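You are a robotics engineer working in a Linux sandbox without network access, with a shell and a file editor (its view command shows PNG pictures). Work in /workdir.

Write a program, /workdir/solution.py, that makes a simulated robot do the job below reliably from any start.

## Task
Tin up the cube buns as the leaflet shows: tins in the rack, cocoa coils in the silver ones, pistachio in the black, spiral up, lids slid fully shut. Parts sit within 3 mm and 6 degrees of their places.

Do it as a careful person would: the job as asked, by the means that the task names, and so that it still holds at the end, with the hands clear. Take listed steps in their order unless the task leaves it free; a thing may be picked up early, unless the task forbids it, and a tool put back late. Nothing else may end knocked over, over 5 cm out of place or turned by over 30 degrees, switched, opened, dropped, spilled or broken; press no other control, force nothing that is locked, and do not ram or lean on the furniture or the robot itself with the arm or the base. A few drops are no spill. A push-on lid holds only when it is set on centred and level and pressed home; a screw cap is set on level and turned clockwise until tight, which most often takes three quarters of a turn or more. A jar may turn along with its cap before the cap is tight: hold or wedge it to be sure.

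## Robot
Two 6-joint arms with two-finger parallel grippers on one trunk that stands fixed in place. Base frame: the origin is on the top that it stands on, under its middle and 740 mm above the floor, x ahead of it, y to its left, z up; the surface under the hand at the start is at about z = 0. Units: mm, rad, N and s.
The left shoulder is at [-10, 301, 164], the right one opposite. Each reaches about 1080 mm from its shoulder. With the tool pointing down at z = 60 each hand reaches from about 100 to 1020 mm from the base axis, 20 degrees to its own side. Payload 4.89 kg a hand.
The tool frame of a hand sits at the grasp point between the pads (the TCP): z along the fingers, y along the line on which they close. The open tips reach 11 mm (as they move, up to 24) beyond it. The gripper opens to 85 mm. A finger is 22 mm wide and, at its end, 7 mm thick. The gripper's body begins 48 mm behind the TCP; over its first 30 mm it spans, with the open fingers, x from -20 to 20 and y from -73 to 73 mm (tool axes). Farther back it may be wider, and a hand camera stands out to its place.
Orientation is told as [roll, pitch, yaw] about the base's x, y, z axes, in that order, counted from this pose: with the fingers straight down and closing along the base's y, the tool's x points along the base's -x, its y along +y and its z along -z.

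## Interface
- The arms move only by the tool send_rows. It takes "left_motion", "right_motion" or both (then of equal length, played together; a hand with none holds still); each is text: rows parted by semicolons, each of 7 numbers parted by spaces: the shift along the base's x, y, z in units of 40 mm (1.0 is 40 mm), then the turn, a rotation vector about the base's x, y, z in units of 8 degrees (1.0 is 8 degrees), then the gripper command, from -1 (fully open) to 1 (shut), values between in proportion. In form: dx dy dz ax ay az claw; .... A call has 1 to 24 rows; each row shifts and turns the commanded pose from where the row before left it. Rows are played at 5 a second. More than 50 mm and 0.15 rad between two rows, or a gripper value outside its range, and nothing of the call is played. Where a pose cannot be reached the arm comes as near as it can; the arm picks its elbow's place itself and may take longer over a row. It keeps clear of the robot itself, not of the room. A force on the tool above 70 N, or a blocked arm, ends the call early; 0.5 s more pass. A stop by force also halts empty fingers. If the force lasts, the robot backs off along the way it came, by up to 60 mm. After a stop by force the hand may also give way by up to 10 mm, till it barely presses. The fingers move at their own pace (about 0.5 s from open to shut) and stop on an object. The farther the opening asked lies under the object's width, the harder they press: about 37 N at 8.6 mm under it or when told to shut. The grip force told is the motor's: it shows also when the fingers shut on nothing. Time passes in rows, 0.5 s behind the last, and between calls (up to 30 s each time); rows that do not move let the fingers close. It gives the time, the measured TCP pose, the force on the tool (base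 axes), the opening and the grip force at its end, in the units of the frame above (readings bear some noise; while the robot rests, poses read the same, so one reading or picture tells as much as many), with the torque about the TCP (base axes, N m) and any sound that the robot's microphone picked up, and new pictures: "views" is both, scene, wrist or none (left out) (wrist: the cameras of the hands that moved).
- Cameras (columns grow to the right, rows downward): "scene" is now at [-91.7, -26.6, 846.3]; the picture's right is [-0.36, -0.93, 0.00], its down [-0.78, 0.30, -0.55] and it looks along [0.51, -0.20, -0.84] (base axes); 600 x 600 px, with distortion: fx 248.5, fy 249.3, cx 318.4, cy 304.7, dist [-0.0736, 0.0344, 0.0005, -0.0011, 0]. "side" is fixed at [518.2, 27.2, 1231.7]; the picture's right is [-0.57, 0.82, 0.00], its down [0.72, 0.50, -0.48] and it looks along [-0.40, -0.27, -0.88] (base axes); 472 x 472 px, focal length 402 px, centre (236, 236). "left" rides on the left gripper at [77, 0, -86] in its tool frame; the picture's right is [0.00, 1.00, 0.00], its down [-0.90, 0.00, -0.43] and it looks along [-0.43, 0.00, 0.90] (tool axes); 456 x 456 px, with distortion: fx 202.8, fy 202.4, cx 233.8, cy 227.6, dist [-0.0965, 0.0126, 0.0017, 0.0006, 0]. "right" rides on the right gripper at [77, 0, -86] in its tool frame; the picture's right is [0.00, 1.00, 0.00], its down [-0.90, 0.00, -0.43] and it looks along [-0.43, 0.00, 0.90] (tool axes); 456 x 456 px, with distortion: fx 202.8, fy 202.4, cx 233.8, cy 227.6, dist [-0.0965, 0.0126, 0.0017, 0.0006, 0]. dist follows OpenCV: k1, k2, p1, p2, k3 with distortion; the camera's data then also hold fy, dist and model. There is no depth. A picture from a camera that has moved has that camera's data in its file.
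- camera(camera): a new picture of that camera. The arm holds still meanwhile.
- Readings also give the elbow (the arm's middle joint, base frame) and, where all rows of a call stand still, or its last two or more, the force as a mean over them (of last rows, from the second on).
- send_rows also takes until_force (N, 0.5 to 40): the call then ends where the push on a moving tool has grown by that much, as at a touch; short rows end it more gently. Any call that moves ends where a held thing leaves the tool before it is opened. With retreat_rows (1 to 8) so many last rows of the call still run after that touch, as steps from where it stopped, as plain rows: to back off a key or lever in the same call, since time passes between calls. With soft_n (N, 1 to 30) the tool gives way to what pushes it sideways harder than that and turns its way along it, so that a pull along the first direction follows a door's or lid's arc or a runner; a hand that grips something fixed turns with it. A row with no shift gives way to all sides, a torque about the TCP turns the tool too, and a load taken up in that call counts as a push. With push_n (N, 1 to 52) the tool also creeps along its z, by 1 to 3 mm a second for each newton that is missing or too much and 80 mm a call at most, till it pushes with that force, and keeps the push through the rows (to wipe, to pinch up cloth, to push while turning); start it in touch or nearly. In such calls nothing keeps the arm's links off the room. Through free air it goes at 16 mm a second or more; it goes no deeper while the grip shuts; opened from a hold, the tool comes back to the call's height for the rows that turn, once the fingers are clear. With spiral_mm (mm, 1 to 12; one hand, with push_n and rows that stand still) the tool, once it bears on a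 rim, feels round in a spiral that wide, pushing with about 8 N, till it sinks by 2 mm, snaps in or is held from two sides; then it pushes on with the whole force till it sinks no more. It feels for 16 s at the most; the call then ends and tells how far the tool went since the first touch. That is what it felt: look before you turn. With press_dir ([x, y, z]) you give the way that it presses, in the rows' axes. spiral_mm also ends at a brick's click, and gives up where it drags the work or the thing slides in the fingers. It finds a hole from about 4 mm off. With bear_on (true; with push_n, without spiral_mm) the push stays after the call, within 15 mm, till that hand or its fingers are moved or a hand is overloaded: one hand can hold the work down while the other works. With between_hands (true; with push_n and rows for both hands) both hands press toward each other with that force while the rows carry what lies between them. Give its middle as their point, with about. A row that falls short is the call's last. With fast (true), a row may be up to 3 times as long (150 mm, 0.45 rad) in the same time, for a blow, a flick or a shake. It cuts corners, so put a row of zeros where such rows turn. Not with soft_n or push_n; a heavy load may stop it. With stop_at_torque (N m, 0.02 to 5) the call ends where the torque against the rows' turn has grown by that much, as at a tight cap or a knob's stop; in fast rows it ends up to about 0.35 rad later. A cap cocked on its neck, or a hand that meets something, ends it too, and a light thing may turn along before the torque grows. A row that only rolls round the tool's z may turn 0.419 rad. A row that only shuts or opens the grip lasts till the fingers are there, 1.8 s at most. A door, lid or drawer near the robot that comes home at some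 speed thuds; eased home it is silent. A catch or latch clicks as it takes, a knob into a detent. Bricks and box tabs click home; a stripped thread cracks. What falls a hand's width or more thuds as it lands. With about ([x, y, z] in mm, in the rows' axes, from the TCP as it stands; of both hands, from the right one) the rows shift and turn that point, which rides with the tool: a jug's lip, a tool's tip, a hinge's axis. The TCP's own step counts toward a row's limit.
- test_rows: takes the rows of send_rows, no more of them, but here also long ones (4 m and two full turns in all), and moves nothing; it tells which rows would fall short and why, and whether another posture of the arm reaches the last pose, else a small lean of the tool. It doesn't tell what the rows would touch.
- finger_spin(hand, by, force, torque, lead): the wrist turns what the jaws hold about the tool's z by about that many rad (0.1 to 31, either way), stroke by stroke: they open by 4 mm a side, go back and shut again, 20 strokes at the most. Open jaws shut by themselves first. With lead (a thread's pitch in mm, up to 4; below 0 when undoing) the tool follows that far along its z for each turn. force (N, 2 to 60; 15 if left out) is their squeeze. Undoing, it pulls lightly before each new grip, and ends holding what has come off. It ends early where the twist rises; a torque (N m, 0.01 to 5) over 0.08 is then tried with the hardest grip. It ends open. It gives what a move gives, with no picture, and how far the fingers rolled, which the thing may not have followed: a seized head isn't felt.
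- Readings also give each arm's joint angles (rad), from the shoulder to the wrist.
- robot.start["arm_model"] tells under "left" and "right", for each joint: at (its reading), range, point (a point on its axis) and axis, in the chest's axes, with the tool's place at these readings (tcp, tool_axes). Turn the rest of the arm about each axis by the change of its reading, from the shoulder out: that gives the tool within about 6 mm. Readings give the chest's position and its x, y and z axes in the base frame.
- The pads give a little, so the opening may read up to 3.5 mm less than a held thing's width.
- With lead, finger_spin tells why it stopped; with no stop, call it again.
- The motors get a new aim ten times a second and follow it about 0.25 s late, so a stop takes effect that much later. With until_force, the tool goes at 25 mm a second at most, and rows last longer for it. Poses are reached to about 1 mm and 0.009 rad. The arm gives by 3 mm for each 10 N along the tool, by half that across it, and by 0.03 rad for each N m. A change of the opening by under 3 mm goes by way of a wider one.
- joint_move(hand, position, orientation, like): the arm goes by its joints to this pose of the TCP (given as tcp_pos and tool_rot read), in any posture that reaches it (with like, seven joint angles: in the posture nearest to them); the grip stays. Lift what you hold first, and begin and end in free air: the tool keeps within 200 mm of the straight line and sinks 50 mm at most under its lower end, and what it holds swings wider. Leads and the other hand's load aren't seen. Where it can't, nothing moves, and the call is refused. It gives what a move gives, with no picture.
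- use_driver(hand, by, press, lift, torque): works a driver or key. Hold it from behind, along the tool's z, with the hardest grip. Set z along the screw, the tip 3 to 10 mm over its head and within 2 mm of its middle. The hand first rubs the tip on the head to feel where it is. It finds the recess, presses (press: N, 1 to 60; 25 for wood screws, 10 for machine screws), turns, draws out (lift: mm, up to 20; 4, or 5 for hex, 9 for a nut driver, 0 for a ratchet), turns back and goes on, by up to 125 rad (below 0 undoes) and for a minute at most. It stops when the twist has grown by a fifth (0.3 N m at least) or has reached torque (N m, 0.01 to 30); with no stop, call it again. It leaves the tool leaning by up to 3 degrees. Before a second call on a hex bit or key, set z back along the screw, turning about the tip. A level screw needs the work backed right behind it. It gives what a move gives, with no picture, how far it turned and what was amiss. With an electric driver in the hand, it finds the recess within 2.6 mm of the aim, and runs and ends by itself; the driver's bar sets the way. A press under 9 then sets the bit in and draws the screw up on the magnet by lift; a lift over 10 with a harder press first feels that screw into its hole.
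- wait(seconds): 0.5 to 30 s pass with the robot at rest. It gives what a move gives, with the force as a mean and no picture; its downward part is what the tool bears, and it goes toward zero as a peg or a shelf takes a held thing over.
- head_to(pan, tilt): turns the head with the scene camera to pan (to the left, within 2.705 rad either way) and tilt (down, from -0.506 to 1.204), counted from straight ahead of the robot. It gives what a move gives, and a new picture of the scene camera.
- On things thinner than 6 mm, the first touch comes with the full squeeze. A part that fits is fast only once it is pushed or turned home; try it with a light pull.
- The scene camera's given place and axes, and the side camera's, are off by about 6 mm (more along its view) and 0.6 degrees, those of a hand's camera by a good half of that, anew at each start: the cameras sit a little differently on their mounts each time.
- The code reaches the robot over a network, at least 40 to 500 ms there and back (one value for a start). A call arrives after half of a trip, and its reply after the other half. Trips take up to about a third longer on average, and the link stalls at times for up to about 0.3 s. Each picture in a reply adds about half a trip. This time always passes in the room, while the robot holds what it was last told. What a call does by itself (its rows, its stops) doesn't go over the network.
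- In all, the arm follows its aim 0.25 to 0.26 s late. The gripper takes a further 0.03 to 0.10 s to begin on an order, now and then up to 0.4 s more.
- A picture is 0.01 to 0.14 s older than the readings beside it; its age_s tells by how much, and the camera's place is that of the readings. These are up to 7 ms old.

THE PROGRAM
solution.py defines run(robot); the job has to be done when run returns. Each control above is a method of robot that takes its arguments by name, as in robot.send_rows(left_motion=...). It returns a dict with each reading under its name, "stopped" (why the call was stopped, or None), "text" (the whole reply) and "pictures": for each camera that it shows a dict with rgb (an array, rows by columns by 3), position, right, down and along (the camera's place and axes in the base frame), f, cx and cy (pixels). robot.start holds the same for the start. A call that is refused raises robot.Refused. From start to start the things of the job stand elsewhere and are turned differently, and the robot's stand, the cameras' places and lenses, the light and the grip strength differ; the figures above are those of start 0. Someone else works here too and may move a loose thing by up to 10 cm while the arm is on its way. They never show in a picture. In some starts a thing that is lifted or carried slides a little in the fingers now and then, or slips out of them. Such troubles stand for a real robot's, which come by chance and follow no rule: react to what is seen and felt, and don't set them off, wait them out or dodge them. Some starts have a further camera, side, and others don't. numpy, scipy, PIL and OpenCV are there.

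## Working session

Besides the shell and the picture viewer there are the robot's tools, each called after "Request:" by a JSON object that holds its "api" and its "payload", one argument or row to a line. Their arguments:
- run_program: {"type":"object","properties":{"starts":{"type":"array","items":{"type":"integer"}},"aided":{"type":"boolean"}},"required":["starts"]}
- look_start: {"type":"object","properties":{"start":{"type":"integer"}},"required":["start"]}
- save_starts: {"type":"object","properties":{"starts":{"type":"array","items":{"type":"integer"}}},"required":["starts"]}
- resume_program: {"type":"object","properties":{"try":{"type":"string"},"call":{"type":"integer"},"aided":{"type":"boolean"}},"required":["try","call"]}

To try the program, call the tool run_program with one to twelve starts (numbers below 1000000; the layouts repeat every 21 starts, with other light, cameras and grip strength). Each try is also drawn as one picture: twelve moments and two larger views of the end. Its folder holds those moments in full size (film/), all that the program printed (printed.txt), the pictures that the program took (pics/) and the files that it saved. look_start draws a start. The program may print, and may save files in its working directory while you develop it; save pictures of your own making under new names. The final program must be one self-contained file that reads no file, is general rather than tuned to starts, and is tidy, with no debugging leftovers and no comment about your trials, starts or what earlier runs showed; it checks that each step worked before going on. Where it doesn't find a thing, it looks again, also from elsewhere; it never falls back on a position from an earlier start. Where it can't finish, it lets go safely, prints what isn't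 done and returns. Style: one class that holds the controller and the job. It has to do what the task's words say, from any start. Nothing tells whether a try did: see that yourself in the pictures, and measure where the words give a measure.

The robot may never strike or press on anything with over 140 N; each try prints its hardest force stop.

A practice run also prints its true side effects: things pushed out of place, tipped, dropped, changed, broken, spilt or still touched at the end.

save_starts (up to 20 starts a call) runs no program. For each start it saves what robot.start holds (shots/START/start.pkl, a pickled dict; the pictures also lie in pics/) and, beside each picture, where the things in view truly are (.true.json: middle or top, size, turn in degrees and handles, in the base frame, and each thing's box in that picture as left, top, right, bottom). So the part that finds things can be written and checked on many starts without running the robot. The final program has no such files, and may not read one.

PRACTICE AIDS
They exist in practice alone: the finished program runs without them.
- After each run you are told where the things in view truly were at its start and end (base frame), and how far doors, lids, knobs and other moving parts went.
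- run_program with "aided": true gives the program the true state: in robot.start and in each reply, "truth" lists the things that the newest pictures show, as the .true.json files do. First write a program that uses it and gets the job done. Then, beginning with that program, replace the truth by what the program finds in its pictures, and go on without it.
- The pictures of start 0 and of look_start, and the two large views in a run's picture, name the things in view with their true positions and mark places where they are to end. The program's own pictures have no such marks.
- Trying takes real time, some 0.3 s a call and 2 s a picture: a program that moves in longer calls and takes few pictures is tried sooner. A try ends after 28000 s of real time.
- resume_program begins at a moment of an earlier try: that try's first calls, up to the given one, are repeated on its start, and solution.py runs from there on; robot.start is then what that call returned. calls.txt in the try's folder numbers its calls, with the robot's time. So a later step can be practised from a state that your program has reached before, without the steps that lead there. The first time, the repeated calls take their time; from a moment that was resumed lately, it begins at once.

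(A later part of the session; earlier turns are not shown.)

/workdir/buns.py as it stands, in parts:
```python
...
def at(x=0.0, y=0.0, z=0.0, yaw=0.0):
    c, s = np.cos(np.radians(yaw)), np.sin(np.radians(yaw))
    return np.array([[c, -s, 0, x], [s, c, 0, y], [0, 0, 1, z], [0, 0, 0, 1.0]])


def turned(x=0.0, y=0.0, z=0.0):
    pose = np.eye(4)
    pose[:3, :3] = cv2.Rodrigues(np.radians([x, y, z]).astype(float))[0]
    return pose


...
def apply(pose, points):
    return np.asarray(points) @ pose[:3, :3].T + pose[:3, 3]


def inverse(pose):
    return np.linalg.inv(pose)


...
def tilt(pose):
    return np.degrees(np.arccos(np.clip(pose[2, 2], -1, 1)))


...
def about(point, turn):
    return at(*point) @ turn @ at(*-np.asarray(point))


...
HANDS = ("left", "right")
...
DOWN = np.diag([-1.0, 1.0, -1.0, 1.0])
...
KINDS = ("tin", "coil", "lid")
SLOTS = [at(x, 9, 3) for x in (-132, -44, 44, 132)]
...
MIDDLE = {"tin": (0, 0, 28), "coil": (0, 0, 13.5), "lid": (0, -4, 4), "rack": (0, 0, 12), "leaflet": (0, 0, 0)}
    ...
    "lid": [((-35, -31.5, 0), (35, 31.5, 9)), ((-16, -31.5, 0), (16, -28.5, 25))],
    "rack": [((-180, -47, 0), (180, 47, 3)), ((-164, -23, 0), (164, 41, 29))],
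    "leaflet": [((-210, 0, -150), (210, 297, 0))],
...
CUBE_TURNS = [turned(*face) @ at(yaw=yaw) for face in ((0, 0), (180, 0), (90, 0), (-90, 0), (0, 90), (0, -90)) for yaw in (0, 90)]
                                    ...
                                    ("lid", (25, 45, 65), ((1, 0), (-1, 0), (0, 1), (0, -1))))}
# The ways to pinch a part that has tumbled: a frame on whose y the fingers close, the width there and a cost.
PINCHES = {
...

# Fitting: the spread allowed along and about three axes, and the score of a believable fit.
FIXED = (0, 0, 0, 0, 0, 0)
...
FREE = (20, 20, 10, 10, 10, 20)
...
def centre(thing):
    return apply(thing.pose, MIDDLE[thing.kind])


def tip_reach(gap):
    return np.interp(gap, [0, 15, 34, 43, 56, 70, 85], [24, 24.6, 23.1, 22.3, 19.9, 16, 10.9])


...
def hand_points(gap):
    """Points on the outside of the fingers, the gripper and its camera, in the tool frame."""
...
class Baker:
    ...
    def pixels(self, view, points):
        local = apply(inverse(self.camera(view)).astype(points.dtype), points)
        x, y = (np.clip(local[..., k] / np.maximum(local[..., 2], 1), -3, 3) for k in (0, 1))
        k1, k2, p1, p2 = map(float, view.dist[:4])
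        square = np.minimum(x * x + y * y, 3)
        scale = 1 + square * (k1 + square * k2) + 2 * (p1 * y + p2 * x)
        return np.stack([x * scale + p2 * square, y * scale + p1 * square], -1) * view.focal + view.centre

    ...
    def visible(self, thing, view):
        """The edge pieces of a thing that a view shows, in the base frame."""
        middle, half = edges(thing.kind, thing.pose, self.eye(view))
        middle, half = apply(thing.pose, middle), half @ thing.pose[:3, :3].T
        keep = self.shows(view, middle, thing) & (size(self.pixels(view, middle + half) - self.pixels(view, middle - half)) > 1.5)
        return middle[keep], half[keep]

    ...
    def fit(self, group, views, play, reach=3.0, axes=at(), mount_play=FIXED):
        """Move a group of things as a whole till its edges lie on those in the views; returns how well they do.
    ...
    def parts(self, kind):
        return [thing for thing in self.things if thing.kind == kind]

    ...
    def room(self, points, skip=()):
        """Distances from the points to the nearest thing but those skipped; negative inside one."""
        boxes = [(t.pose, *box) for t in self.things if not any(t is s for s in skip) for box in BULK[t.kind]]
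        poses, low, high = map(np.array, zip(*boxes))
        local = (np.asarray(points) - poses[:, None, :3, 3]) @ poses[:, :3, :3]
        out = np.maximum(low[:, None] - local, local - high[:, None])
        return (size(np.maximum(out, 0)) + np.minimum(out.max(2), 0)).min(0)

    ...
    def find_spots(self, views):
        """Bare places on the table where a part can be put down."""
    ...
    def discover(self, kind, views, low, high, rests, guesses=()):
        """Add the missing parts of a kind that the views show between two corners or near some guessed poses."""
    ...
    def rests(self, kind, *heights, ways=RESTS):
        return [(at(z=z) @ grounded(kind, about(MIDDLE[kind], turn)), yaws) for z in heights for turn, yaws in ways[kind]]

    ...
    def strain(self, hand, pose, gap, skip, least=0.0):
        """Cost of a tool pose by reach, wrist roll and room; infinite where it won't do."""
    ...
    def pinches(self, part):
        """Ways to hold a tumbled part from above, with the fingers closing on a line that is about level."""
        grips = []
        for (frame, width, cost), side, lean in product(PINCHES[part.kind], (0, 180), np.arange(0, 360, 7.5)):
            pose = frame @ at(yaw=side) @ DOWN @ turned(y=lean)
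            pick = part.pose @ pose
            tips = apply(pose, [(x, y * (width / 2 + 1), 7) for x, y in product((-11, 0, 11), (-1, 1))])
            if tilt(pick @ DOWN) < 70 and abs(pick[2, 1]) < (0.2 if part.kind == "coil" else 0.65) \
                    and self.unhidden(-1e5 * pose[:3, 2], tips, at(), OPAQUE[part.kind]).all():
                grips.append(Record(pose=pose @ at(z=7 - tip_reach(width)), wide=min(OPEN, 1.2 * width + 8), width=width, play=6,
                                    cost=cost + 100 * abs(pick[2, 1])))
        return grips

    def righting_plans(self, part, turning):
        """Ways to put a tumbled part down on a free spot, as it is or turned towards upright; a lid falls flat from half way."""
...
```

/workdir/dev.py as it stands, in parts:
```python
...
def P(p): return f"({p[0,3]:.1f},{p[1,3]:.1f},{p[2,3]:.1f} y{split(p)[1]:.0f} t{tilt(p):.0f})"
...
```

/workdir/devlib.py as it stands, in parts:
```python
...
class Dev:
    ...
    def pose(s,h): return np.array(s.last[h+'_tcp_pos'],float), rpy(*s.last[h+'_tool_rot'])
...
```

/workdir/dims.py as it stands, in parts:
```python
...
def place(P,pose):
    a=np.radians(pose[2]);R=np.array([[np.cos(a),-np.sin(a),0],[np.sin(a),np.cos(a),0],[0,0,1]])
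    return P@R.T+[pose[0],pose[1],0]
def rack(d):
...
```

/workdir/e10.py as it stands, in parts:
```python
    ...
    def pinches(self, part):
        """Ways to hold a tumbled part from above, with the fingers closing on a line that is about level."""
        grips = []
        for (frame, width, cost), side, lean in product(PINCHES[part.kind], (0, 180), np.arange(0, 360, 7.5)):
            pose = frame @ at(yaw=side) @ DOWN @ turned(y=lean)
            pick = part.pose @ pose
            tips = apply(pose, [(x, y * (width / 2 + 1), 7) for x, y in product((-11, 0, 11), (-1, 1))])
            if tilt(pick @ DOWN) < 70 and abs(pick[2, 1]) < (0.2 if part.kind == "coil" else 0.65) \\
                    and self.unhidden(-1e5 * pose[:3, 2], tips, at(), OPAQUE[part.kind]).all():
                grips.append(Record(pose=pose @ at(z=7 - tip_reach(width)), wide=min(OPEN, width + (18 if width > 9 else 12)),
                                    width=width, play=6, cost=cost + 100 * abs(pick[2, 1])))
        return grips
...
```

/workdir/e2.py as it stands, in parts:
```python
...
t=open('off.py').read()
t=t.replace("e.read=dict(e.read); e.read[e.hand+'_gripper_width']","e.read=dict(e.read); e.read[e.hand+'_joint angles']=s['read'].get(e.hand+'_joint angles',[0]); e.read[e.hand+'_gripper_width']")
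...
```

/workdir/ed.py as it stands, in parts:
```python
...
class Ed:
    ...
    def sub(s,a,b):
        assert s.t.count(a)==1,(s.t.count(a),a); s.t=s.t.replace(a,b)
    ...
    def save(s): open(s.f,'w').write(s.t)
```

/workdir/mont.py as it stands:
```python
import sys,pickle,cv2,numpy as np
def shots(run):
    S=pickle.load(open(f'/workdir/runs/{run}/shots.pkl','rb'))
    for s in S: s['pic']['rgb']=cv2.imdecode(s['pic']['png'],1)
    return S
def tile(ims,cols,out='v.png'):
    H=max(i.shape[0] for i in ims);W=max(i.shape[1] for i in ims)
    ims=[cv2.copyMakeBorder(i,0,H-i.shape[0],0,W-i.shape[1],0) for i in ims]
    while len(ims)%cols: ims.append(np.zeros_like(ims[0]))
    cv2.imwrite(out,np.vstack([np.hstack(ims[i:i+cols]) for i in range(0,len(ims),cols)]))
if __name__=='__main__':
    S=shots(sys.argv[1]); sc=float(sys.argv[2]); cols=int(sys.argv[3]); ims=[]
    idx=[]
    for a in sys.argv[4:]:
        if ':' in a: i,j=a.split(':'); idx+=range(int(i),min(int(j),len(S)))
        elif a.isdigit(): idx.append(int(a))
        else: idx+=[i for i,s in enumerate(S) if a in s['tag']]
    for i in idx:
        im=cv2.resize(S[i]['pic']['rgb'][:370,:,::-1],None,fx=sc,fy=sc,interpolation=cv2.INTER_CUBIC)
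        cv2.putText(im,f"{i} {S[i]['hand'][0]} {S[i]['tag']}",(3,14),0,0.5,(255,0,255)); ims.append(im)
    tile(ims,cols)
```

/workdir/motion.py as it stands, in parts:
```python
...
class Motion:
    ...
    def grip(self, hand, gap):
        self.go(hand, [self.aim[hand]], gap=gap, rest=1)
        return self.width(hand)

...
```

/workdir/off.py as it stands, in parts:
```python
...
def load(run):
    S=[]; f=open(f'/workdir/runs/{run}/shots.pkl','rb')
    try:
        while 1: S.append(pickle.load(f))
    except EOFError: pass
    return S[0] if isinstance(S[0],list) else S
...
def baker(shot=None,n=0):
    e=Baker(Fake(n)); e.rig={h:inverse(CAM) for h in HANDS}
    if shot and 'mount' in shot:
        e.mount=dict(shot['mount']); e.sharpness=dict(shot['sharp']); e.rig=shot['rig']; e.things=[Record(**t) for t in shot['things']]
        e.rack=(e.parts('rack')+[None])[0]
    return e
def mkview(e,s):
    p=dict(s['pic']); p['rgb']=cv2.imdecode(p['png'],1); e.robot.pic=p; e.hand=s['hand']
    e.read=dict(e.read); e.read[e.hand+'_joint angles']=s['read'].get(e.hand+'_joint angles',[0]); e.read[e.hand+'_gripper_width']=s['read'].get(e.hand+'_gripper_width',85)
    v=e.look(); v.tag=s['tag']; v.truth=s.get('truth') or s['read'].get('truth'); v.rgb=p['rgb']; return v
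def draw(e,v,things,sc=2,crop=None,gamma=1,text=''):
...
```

```bash
cd /workdir && cat > t53.py <<'E'
from off import *
cases=[('030_start168',80,(308.5,-135.8,26.0)),('030_start170',107,None)]
D=pickle.load(open('seeks.pkl','rb'))
for run,n,kind,pt,g in D:
    if run not in('030_start168','030_start170') or kind!='coil': continue
    print(run,n,pt)
S=load('030_start168')
for i in (77,78,80):
    e=baker(S[i]); 
    print([ (t.kind,P(t.pose),t.slot) for t in e.things if t.kind in('coil','rack')])
e0=baker(S[29]); e.find_spots([mkview(e0,s) for s in S[:30] if s['tag']=='survey'])
e.spots+=[centre(p)[:2] for k in KINDS for p in e0.parts(k) if abs(p.pose[2,3])<1]
p=[t for t in e.parts('coil') if tilt(t.pose)>30][0]
print(apply(inverse(e.rack.pose),centre(p)),p.pose[:3,2],inverse(e.rack.pose)[:3,:3]@p.pose[:3,2])
for gr in e.pinches(p):
    pick=p.pose@gr.pose
    print(gr.width,pick[:3,3],pick[:3,2],round(pick[2,1],2),[round(e.strain(h,pick,gr.wide,[p]),0) for h in HANDS],e.room(apply(pick,hand_points(gr.wide)),[p]).min().round(1),apply(pick,hand_points(gr.wide))[:,2].min().round(1))
E
python t53.py | head -70; python off.py 030_start168 1.5 3 73 74 75 82 83 84
```

```text
030_start168 72 [ 271.7 -167.3  118.7]
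030_start168 81 [259.7 -35.4  12. ]
030_start168 85 [259.7 -35.4  12. ]
030_start168 111 [259.6 -35.8  12. ]
030_start170 75 [ 449.1 -120.4  145. ]
030_start170 89 [ 254.5 -160.7   12. ]
030_start170 108 [ 254.8 -160.9   12. ]
030_start170 136 [ 254.8 -160.5   12. ]
[('rack', '(259.8,-35.8,0.0 y-89 t0)', None), ('coil', '(292.2,-258.6,0.0 y-0 t0)', None), ('coil', '(268.8,8.5,7.0 y-89 t0)', 1), ('coil', '(267.5,97.9,7.0 y-88 t0)', 0), ('coil', '(308.5,-135.8,26.0 y131 t102)', None)]
[('rack', '(259.8,-35.8,0.0 y-89 t0)', None), ('coil', '(292.2,-258.1,0.0 y-0 t0)', None), ('coil', '(268.8,8.5,7.0 y-89 t0)', 1), ('coil', '(267.5,97.9,7.0 y-88 t0)', 0), ('coil', '(308.5,-135.8,26.0 y131 t102)', None)]
[('rack', '(259.8,-35.8,0.0 y-89 t0)', None), ('coil', '(268.8,8.5,7.0 y-89 t0)', 1), ('coil', '(267.5,97.9,7.0 y-88 t0)', 0), ('coil', '(308.5,-135.8,26.0 y131 t102)', None)]
[92.34 56.87 23.24] [ 0.73  0.65 -0.21] [-0.63  0.75 -0.21]
42 [ 328.77 -117.89   29.88] [-0.68 -0.6  -0.43] 0.0 [inf, inf] -7.4 -29.3
42 [ 328.03 -118.54   31.63] [-0.63 -0.55 -0.55] 0.0 [inf, inf] -7.9 -12.9
42 [ 327.13 -119.34   33.25] [-0.57 -0.5  -0.65] 0.0 [inf, inf] -8.3 4.1
42 [ 326.08 -120.27   34.69] [-0.5  -0.44 -0.74] 0.0 [inf, inf] -8.6 13.0
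42 [ 324.89 -121.32   35.93] [-0.42 -0.37 -0.82] 0.0 [inf, inf] -8.9 13.8
42 [ 323.59 -122.46   36.96] [-0.34 -0.3  -0.89] 0.0 [inf, inf] -9.2 14.8
42 [ 322.21 -123.69   37.75] [-0.25 -0.22 -0.94] 0.0 [inf, inf] -9.9 16.0
42 [ 320.75 -124.97   38.3 ] [-0.16 -0.14 -0.98] 0.0 [inf, inf] -8.8 17.2
42 [ 319.26 -126.29   38.58] [-0.06 -0.05 -1.  ] 0.0 [inf, inf] -8.7 18.6
42 [ 317.75 -127.62   38.61] [ 0.04  0.04 -1.  ] 0.0 [inf, inf] -10.2 18.8
42 [ 316.25 -128.95   38.37] [ 0.14  0.12 -0.98] 0.0 [inf, inf] -11.6 17.4
42 [ 314.79 -130.24   37.87] [ 0.23  0.21 -0.95] 0.0 [inf, inf] -12.8 16.2
42 [ 313.39 -131.48   37.13] [ 0.32  0.29 -0.9 ] 0.0 [inf, inf] -14.0 15.0
42 [ 312.08 -132.64   36.14] [ 0.41  0.36 -0.84] 0.0 [inf, inf] -13.7 14.0
42 [ 310.87 -133.7    34.94] [ 0.49  0.43 -0.76] 0.0 [inf, inf] -12.7 13.2
42 [ 309.79 -134.66   33.53] [ 0.56  0.49 -0.67] 0.0 [inf, inf] -11.7 12.5
42 [ 308.85 -135.48   31.95] [ 0.62  0.55 -0.57] 0.0 [inf, inf] -10.6 12.0
42 [ 308.08 -136.16   30.22] [ 0.67  0.59 -0.45] 0.0 [inf, inf] -9.4 11.7
42 [ 308.08 -136.16   30.22] [ 0.67  0.59 -0.45] -0.0 [inf, inf] -9.4 -26.3
42 [ 308.85 -135.48   31.95] [ 0.62  0.55 -0.57] -0.0 [inf, inf] -10.6 -9.8
42 [ 309.79 -134.66   33.53] [ 0.56  0.49 -0.67] -0.0 [inf, inf] -11.7 7.3
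42 [ 310.87 -133.7    34.94] [ 0.49  0.43 -0.76] -0.0 [inf, inf] -12.7 13.2
42 [ 312.08 -132.64   36.14] [ 0.41  0.36 -0.84] -0.0 [inf, inf] -13.7 14.0
42 [ 313.39 -131.48   37.13] [ 0.32  0.29 -0.9 ] -0.0 [inf, inf] -14.0 15.0
42 [ 314.79 -130.24   37.87] [ 0.23  0.21 -0.95] -0.0 [inf, inf] -12.8 16.2
42 [ 316.25 -128.95   38.37] [ 0.14  0.12 -0.98] -0.0 [inf, inf] -11.6 17.4
42 [ 317.75 -127.62   38.61] [ 0.04  0.04 -1.  ] -0.0 [inf, inf] -10.2 18.8
42 [ 319.26 -126.29   38.58] [-0.06 -0.05 -1.  ] -0.0 [inf, inf] -8.7 18.6
42 [ 320.75 -124.97   38.3 ] [-0.16 -0.14 -0.98] -0.0 [inf, inf] -8.8 17.2
42 [ 322.21 -123.69   37.75] [-0.25 -0.22 -0.94] -0.0 [inf, inf] -9.9 16.0
42 [ 323.59 -122.46   36.96] [-0.34 -0.3  -0.89] -0.0 [inf, inf] -9.2 14.8
42 [ 324.89 -121.32   35.93] [-0.42 -0.37 -0.82] -0.0 [inf, inf] -8.9 13.8
42 [ 326.08 -120.27   34.69] [-0.5  -0.44 -0.74] -0.0 [inf, inf] -8.6 13.0
42 [ 327.13 -119.34   33.25] [-0.57 -0.5  -0.65] -0.0 [inf, inf] -8.3 12.4
42 [ 328.03 -118.54   31.63] [-0.63 -0.55 -0.55] -0.0 [inf, inf] -7.9 11.9
42 [ 328.77 -117.89   29.88] [-0.68 -0.6  -0.43] -0.0 [inf, inf] -7.4 11.7
```

View /workdir/v.png

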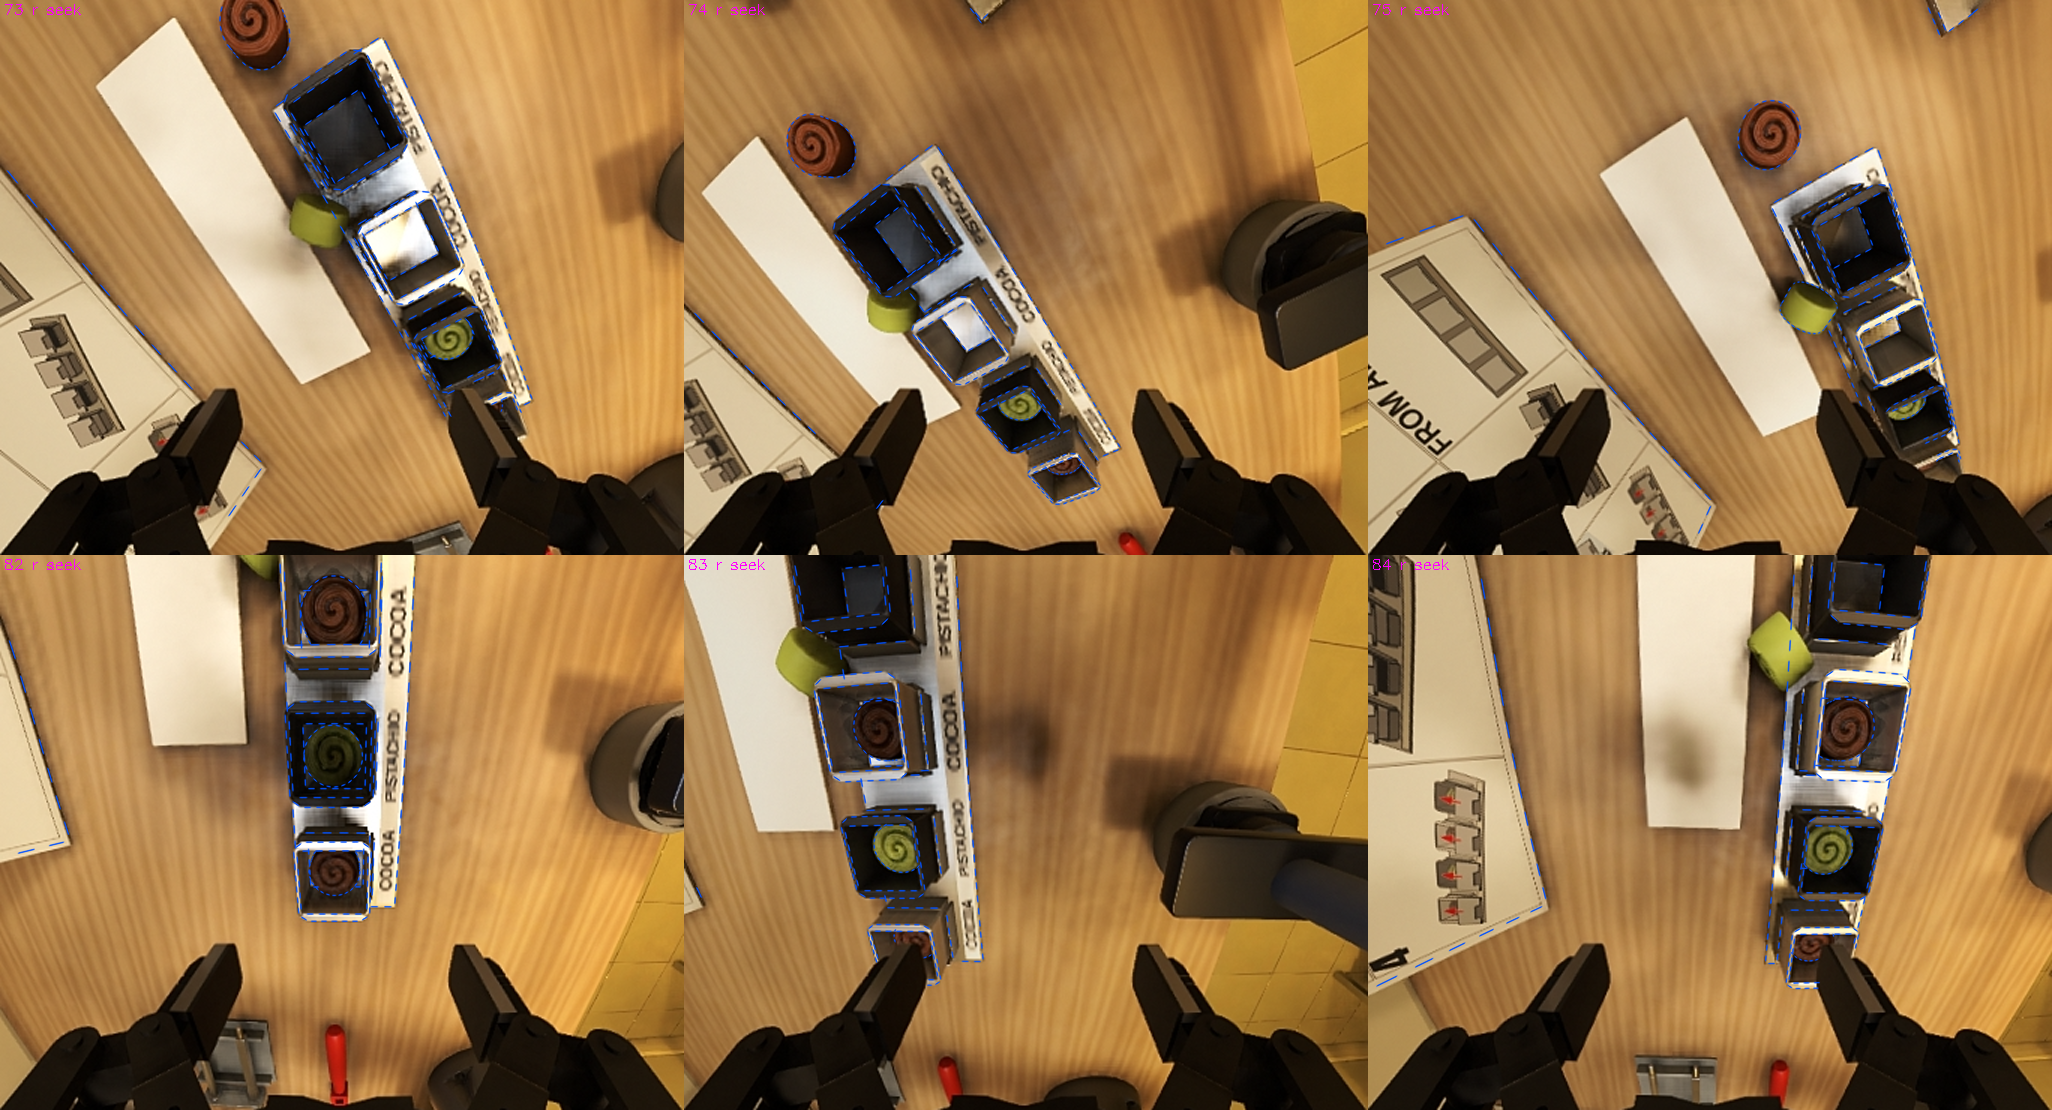

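```bash
cd /workdir && cat > t54.py <<'E'
from off import *
S=load('030_start170')
e=baker(S[107]); e0=baker(S[29]); e.find_spots([mkview(e0,s) for s in S[:30] if s['tag']=='survey'])
e.spots+=[centre(p)[:2] for k in KINDS for p in e0.parts(k) if abs(p.pose[2,3])<1]
V=[mkview(e,s) for s in S[101:108]]
e.discover('coil',V,(-30, -850), (680, 850), e.rests('coil', 2))
for t in e.things: print(t.kind,P(t.pose),t.slot)
p=[t for t in e.parts('coil') if tilt(t.pose)>30][0]
print(centre(p),p.pose[:3,2])
for gr in e.pinches(p):
    pick=p.pose@gr.pose
    print(gr.width,pick[:3,3],pick[:3,2],round(pick[2,1],2),[round(e.strain(h,pick,gr.wide,[p]),0) for h in HANDS],e.room(apply(pick,hand_points(gr.wide)),[p]).min().round(1),apply(pick,hand_points(gr.wide))[:,2].min().round(1))
E
python t54.py | head -70; python off.py 030_start170 1.5 3 104 105 106 plain
```

```text
wall (723.3,0.0,0.0 y0 t0) None
pole (0.0,0.0,0.0 y0 t0) None
base (59.9,420.0,0.0 y0 t0) None
base (59.9,-420.0,0.0 y0 t0) None
leaflet (503.3,-165.8,0.0 y-95 t63) None
leaflet (528.3,669.9,0.0 y-90 t63) None
rack (254.8,-160.9,0.0 y-91 t0) None
lid (269.9,-556.1,0.0 y-84 t0) None
lid (184.8,-435.2,0.0 y-112 t0) None
lid (87.6,-286.9,0.0 y118 t0) None
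lid (383.2,-497.6,0.0 y-147 t0) None
tin (267.2,-29.9,3.0 y-91 t0) 0
tin (262.6,-205.2,3.0 y-91 t0) 2
tin (263.8,-116.7,3.0 y-91 t0) 1
tin (260.8,-293.5,3.0 y-91 t0) 3
coil (262.9,-206.8,7.0 y-91 t0) 2
coil (264.6,-117.2,7.0 y-91 t0) 1
coil (266.5,-30.3,7.0 y-91 t0) 0
coil (493.5,-47.9,22.7 y2 t91) None
[493.97 -61.4   22.53] [ 0.03 -1.   -0.01]
42 [494.44 -75.69  28.23] [-0.03  0.93 -0.37] -0.0 [inf, inf] -33.5 -38.0
42 [494.41 -74.82  30.05] [-0.03  0.87 -0.49] -0.0 [inf, inf] -29.8 -22.1
42 [494.38 -73.73  31.74] [-0.03  0.8  -0.6 ] -0.0 [inf, inf] -27.0 -5.3
42 [494.33 -72.42  33.27] [-0.02  0.72 -0.7 ] -0.0 [inf, inf] -24.3 11.8
42 [494.28 -70.93  34.61] [-0.02  0.62 -0.79] -0.0 [inf, inf] -21.6 12.7
42 [494.23 -69.27  35.76] [-0.02  0.51 -0.86] -0.0 [inf, inf] -18.9 13.6
42 [494.17 -67.48  36.67] [-0.01  0.39 -0.92] -0.0 [inf, inf] -16.5 14.6
42 [494.11 -65.58  37.34] [-0.01  0.27 -0.96] -0.0 [inf, inf] -14.2 15.8
42 [494.04 -63.61  37.76] [-0.    0.14 -0.99] -0.0 [inf, inf] -12.1 17.1
42 [493.97 -61.61  37.92] [-0.    0.01 -1.  ] -0.0 [inf, inf] -10.3 18.5
42 [493.91 -59.6   37.81] [ 0.   -0.12 -0.99] -0.0 [inf, inf] -9.4 17.4
42 [493.84 -57.62  37.45] [ 0.01 -0.25 -0.97] -0.0 [inf, inf] -9.0 16.1
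42 [493.78 -55.71  36.83] [ 0.01 -0.37 -0.93] -0.0 [inf, inf] -9.6 14.9
42 [493.72 -53.89  35.96] [ 0.02 -0.49 -0.87] -0.0 [inf, inf] -11.1 13.8
42 [493.66 -52.2   34.87] [ 0.02 -0.6  -0.8 ] -0.0 [inf, inf] -13.0 12.9
42 [493.61 -50.67  33.56] [ 0.02 -0.7  -0.72] -0.0 [inf, inf] -15.2 12.1
42 [493.57 -49.33  32.06] [ 0.03 -0.78 -0.62] -0.0 [inf, inf] -17.6 11.5
42 [493.53 -48.19  30.4 ] [ 0.03 -0.86 -0.51] -0.0 [inf, inf] -20.1 11.1
42 [493.5  -47.27  28.61] [ 0.03 -0.92 -0.4 ] -0.0 [inf, inf] -22.8 10.9
42 [493.5  -47.27  28.61] [ 0.03 -0.92 -0.4 ] 0.0 [inf, inf] -22.8 -34.8
42 [493.53 -48.19  30.4 ] [ 0.03 -0.86 -0.51] 0.0 [inf, inf] -20.1 -18.7
42 [493.57 -49.33  32.06] [ 0.03 -0.78 -0.62] 0.0 [inf, inf] -17.6 -1.9
42 [493.61 -50.67  33.56] [ 0.02 -0.7  -0.72] 0.0 [inf, inf] -15.2 12.1
42 [493.66 -52.2   34.87] [ 0.02 -0.6  -0.8 ] 0.0 [inf, inf] -13.0 12.9
42 [493.72 -53.89  35.96] [ 0.02 -0.49 -0.87] 0.0 [inf, inf] -11.1 13.8
42 [493.78 -55.71  36.83] [ 0.01 -0.37 -0.93] 0.0 [inf, inf] -9.6 14.9
42 [493.84 -57.62  37.45] [ 0.01 -0.25 -0.97] 0.0 [inf, inf] -9.0 16.1
42 [493.91 -59.6   37.81] [ 0.   -0.12 -0.99] 0.0 [inf, inf] -9.4 17.4
42 [493.97 -61.61  37.92] [-0.    0.01 -1.  ] 0.0 [inf, inf] -10.3 18.5
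42 [494.04 -63.61  37.76] [-0.    0.14 -0.99] 0.0 [inf, inf] -12.1 17.1
42 [494.11 -65.58  37.34] [-0.01  0.27 -0.96] 0.0 [inf, inf] -14.2 15.8
42 [494.17 -67.48  36.67] [-0.01  0.39 -0.92] 0.0 [inf, inf] -16.5 14.6
42 [494.23 -69.27  35.76] [-0.02  0.51 -0.86] 0.0 [inf, inf] -18.9 13.6
42 [494.28 -70.93  34.61] [-0.02  0.62 -0.79] 0.0 [inf, inf] -21.6 12.7
42 [494.33 -72.42  33.27] [-0.02  0.72 -0.7 ] 0.0 [inf, inf] -24.3 12.0
42 [494.38 -73.73  31.74] [-0.03  0.8  -0.6 ] 0.0 [inf, inf] -27.0 11.4
42 [494.41 -74.82  30.05] [-0.03  0.87 -0.49] 0.0 [inf, inf] -29.8 11.0
42 [494.44 -75.69  28.23] [-0.03  0.93 -0.37] 0.0 [inf, inf] -33.5 10.9
```

View /workdir/v.png

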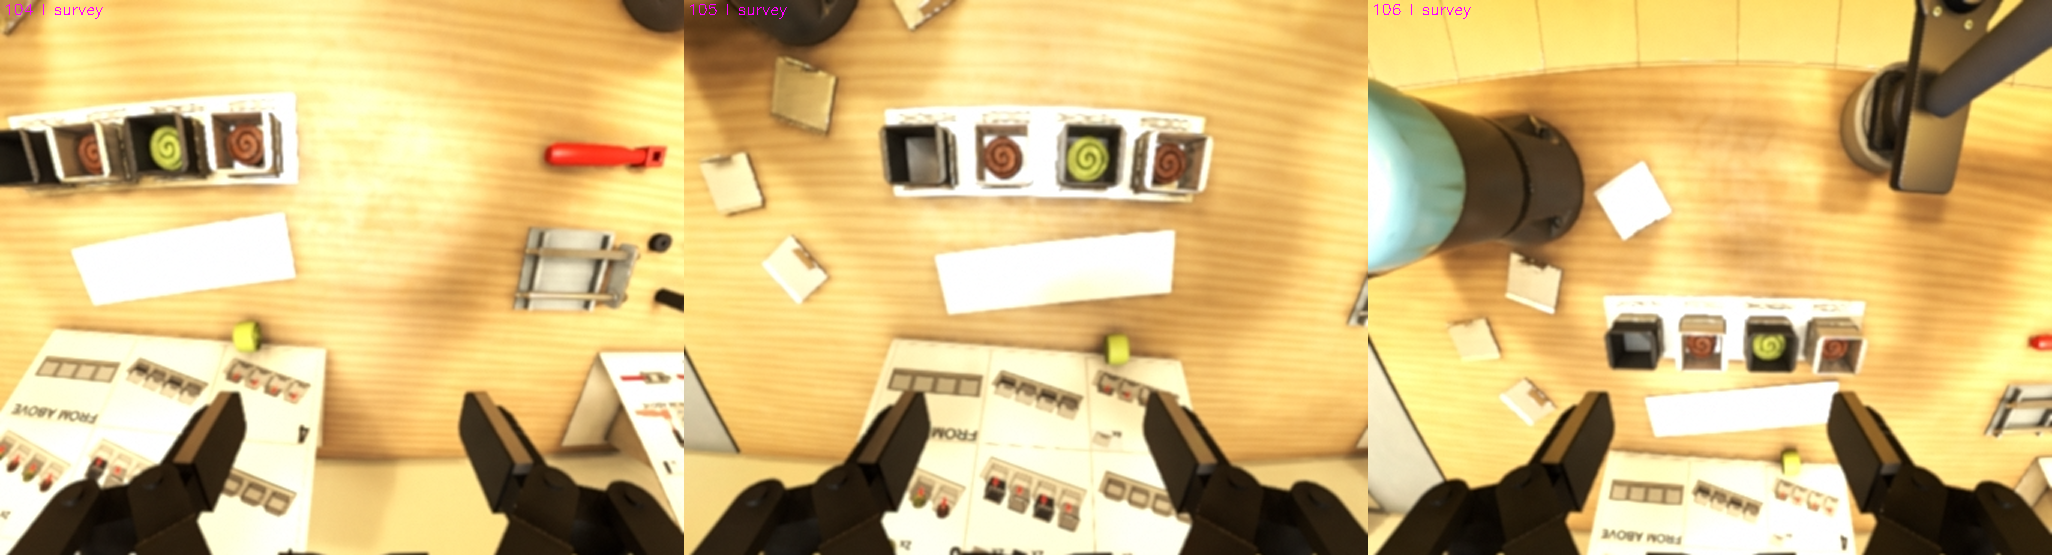

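```bash
cd /workdir && cp buns.py old/buns_v7.py && cat ed.py && python - <<'E'
from ed import *
e=Ed()
e.sub('''    "rack": [((-180, -47, 0), (180, 47, 3)), ((-164, -23, 0), (164, 41, 29))],''','''    "rack": [((-180, -47, 0), (180, 47, 3))] + [apply(slot, ((-32, -32, -3), (32, 32, 26))) for slot in SLOTS],''')
s=open('buns.py').read()
a=s.index('# The ways to pinch a part that has tumbled'); b=s.index('# Fitting: the spread')
e.sub(s[a:b],'''# The ways to pinch a part that has tumbled: a frame on whose y the fingers close, how far past it they go, the width and a cost.
PINCHES = {
    "tin": [(at(z=28), 7, 56, 0), (at(z=28, yaw=90), 7, 60, 30), (at(z=28), -10, 56, 60), (at(z=28, yaw=90), -10, 60, 90)],
    "coil": [(at(z=13.5, yaw=yaw), 7, 42, 0) for yaw in range(0, 180, 15)]
    + [(at(z=13.5) @ turned(x=90), depth, 27, cost) for depth, cost in ((4, 60), (-8, 90))],
    "lid": [(at(0, -4, 4, 90), 7, 70, 0), (at(0, -20, 4, 90), 7, 70, 40), (at(0, 12, 4, 90), 7, 70, 40), (at(0, -4, 4), 7, 63, 120),
            (at(0, -30, 20), 7, 3, 30), (at(0, 24, 7) @ turned(x=90), 7, 4, 30)],
}

''')
e.sub('for (frame, width, cost), side, lean in product(PINCHES','for (frame, depth, width, cost), side, lean in product(PINCHES')
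e.sub('(x, y * (width / 2 + 1), 7) for x, y','(x, y * (width / 2 + 1), depth) for x, y')
e.sub('''abs(pick[2, 1]) < (0.2 if part.kind == "coil" else 0.65) \\
                    and self.unhidden''','''abs(pick[2, 1]) < 0.65 \\
                    and self.unhidden''')
e.sub('at(z=7 - tip_reach(width))','at(z=depth - tip_reach(width))')
e.save()
E
cat > t55.py <<'E'
from off import *
def show(e,p):
    print(P(p.pose),'grips',len(e.pinches(p)))
    for share in (1,0):
        t0=time.time(); pl=e.righting_plans(p,share); b=sorted(pl,key=lambda q:q.cost); seen={}
        for q in b: seen.setdefault((q.hand,q.grip.width),q)
        print('  turning',share,len(pl),round(time.time()-t0,1),'s',[f"{q.hand} w{q.grip.width} c{q.cost:.0f} lean {tilt(q.pick@DOWN):.0f}/{tilt(q.place@DOWN):.0f} ->t{tilt(q.goal):.0f} room {e.room(apply(q.pick,hand_points(q.grip.wide)),[p]).min():.0f}" for q in seen.values()][:4])
def prep(run,i):
    S=load(run); e=baker(S[i]); e0=baker(S[29]); e.find_spots([mkview(e0,s) for s in S[:30] if s['tag']=='survey'])
    e.spots+=[centre(p)[:2] for k in KINDS for p in e0.parts(k) if abs(p.pose[2,3])<1]; return S,e
if __name__=='__main__':
    S,e=prep('030_start170',107); e.discover('coil',[mkview(e,s) for s in S[101:108]],(-30,-850),(680,850),e.rests('coil',2))
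    show(e,[t for t in e.parts('coil') if tilt(t.pose)>30][0])
    S,e=prep('030_start168',80); show(e,[t for t in e.parts('coil') if tilt(t.pose)>30][0])
E
python t55.py; grep -n -B4 -m2 "NO PLAN" runs/030_start169/log.txt | cut -c1-200
```

```text
import re
class Ed:
    def __init__(s,f='/workdir/buns.py'): s.f=f; s.t=open(f).read()
    def sub(s,a,b):
        assert s.t.count(a)==1,(s.t.count(a),a); s.t=s.t.replace(a,b)
    def meth(s,name,new):
        m=re.search(r'^    def '+name+r'\(.*?(?=^    def |^    # ---|^\ndef )',s.t,re.S|re.M); assert m,name
        s.t=s.t[:m.start()]+(new.strip('\n')+'\n'+('\n' if not s.t[m.end():].startswith('\ndef') else '\n') if new.strip() else '')+s.t[m.end():]
    def save(s): open(s.f,'w').write(s.t)
(493.5,-47.9,22.7 y2 t91) grips 262
  turning 1 0 0.8 s []
  turning 0 3019 6.8 s ['left w27 c165 lean 1/1 ->t91 room 12', 'right w27 c190 lean 1/1 ->t91 room 12']
(308.5,-135.8,26.0 y131 t102) grips 256
  turning 1 0 0.7 s []
  turning 0 130 1.7 s ['left w27 c309 lean 46/46 ->t102 room 0', 'right w27 c335 lean 46/46 ->t102 room 0']
38-315 #62   inspect 0.92 0.84 (306.0,319.2,0.0 y-101 t0) [-0.3 -0.   0. ] ERR[-0.  -0.8  0. ] tilt0
39-324 #63   hold q0.82 [-1.3 -0.1 -1.4] [ 0.1 -0.2  0.1] w 55.9 rack q0.87 [0. 0.] ERR[0.6 0.2 0.7] tilt0 
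40-330 #63     stop ['carry_out', 'insert_tin'] stopped in row 1 (right hand): the force on the tool changed [261.8 -83.4  55. ] F [0.  0.7 0.4] w 55.9 []
41-335 #65   verify tin True q-1.00 [-0.4  0.4  0. ] [ 0.   0.  -0.2] rack q0.84 [0.2 0. ] ERR[ 0.3 -0.2  0. ] tilt0
42:335 #65 NO PLAN tin
--
44-343 #69   discover tin ['(84.0,-12.6,60.8 y33 t174) s0 q0.71 l0.0 ERR[ 0.3 -0.7  1. ] tilt174'] cpu 10.2
45-343 #69   truth [([86.0, -14.0, 32.0], 174), ([262.0, -82.0, 31.0], 0), ([262.0, 181.0, 31.0], 0), ([261.0, 94.0, 31.0], 0)]
46-343 #69 PLAN tin (84.0,-12.6,60.8 y33 t174) -> (107.6,166.3,27.8 y62 t84) right lean 46/44 w 60 cost 179 cpu 1.7
47-360 #71   inspect 0.94 0.91 (97.9,11.7,28.7 y-23 t87) [ 13.9  24.4 -32.1] ERR[-0.1  0.4 -2. ] tilt174
48:360 #71 NO PLAN tin
```

```bash
cd /workdir && sed -n 47,60p runs/030_start169/log.txt | cut -c1-220; cat > t56.py <<'E'
from off import *
S=load('030_start169'); e=baker(S[70]); p=[t for t in e.parts('tin') if t.slot is None][0]
V=[mkview(e,s) for s in S[65:71]]
first=p.pose; ims=[]
for views in (V[4:],V[:4],V):
    out=[]
    for turn in CUBE_TURNS:
        p.pose=first@about(MIDDLE['tin'],turn); q=e.fit([p],views,FREE,3); out.append(f"{q:.2f}/t{tilt(p.pose):.0f}/n{sum(len(e.visible(p,v)[0]) for v in views)}")
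    print(out)
p.pose=first
tile([draw(e,v,[p],4,60) for v in V]+[draw(e,v,[p],4,60)*0+cv2.resize(v.rgb[:,:,::-1][tuple(slice(o,o+120) for o in np.clip(e.pixels(v,centre(p))-60,0,336).astype(int)[::-1])],None,fx=4,fy=4,interpolation=cv2.INTER_CUBIC) for v in V[3:]],3)
E
python t56.py
```

```text
360 #71   inspect 0.94 0.91 (97.9,11.7,28.7 y-23 t87) [ 13.9  24.4 -32.1] ERR[-0.1  0.4 -2. ] tilt174
360 #71 NO PLAN tin
360 #71 SEEK tin [252.8  49.4  12. ]
370 #75   discover tin [] cpu 6.9
370 #75   discover tin [] cpu 20.1
370 #75   discover tin [] cpu 6.2
416 #82   discover tin [] cpu 9.3
456 #89   discover tin [] cpu 9.6
456 #89   truth [([86.0, -14.0, 32.0], 174), ([262.0, -82.0, 31.0], 0), ([262.0, 181.0, 31.0], 0), ([261.0, 94.0, 31.0], 0)]
456 #89 NO PLAN tin
456 #89 SEEK tin [252.8  49.4  12. ]
474 #93   discover tin [] cpu 8.0
474 #93   discover tin [] cpu 29.8
474 #93   discover tin [] cpu 9.7
['0.80/t175/n80', '0.78/t174/n69', '0.41/t5/n135', '0.33/t10/n129', '0.78/t94/n65', '0.89/t98/n58', '0.80/t87/n118', '0.87/t87/n100', '0.81/t92/n67', '0.82/t95/n67', '0.85/t86/n80', '0.94/t87/n78']
['0.71/t174/n155', '0.68/t174/n154', '0.55/t7/n175', '0.57/t4/n175', '0.66/t95/n136', '0.68/t95/n133', '0.63/t84/n211', '0.58/t84/n203', '0.62/t92/n217', '0.67/t92/n223', '0.70/t87/n120', '0.71/t87/n119']
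['0.65/t174/n235', '0.63/t174/n231', '0.45/t7/n305', '0.44/t4/n304', '0.64/t94/n196', '0.64/t95/n192', '0.54/t87/n307', '0.58/t87/n302', '0.65/t93/n284', '0.66/t92/n303', '0.64/t87/n197', '0.70/t87/n204']
```

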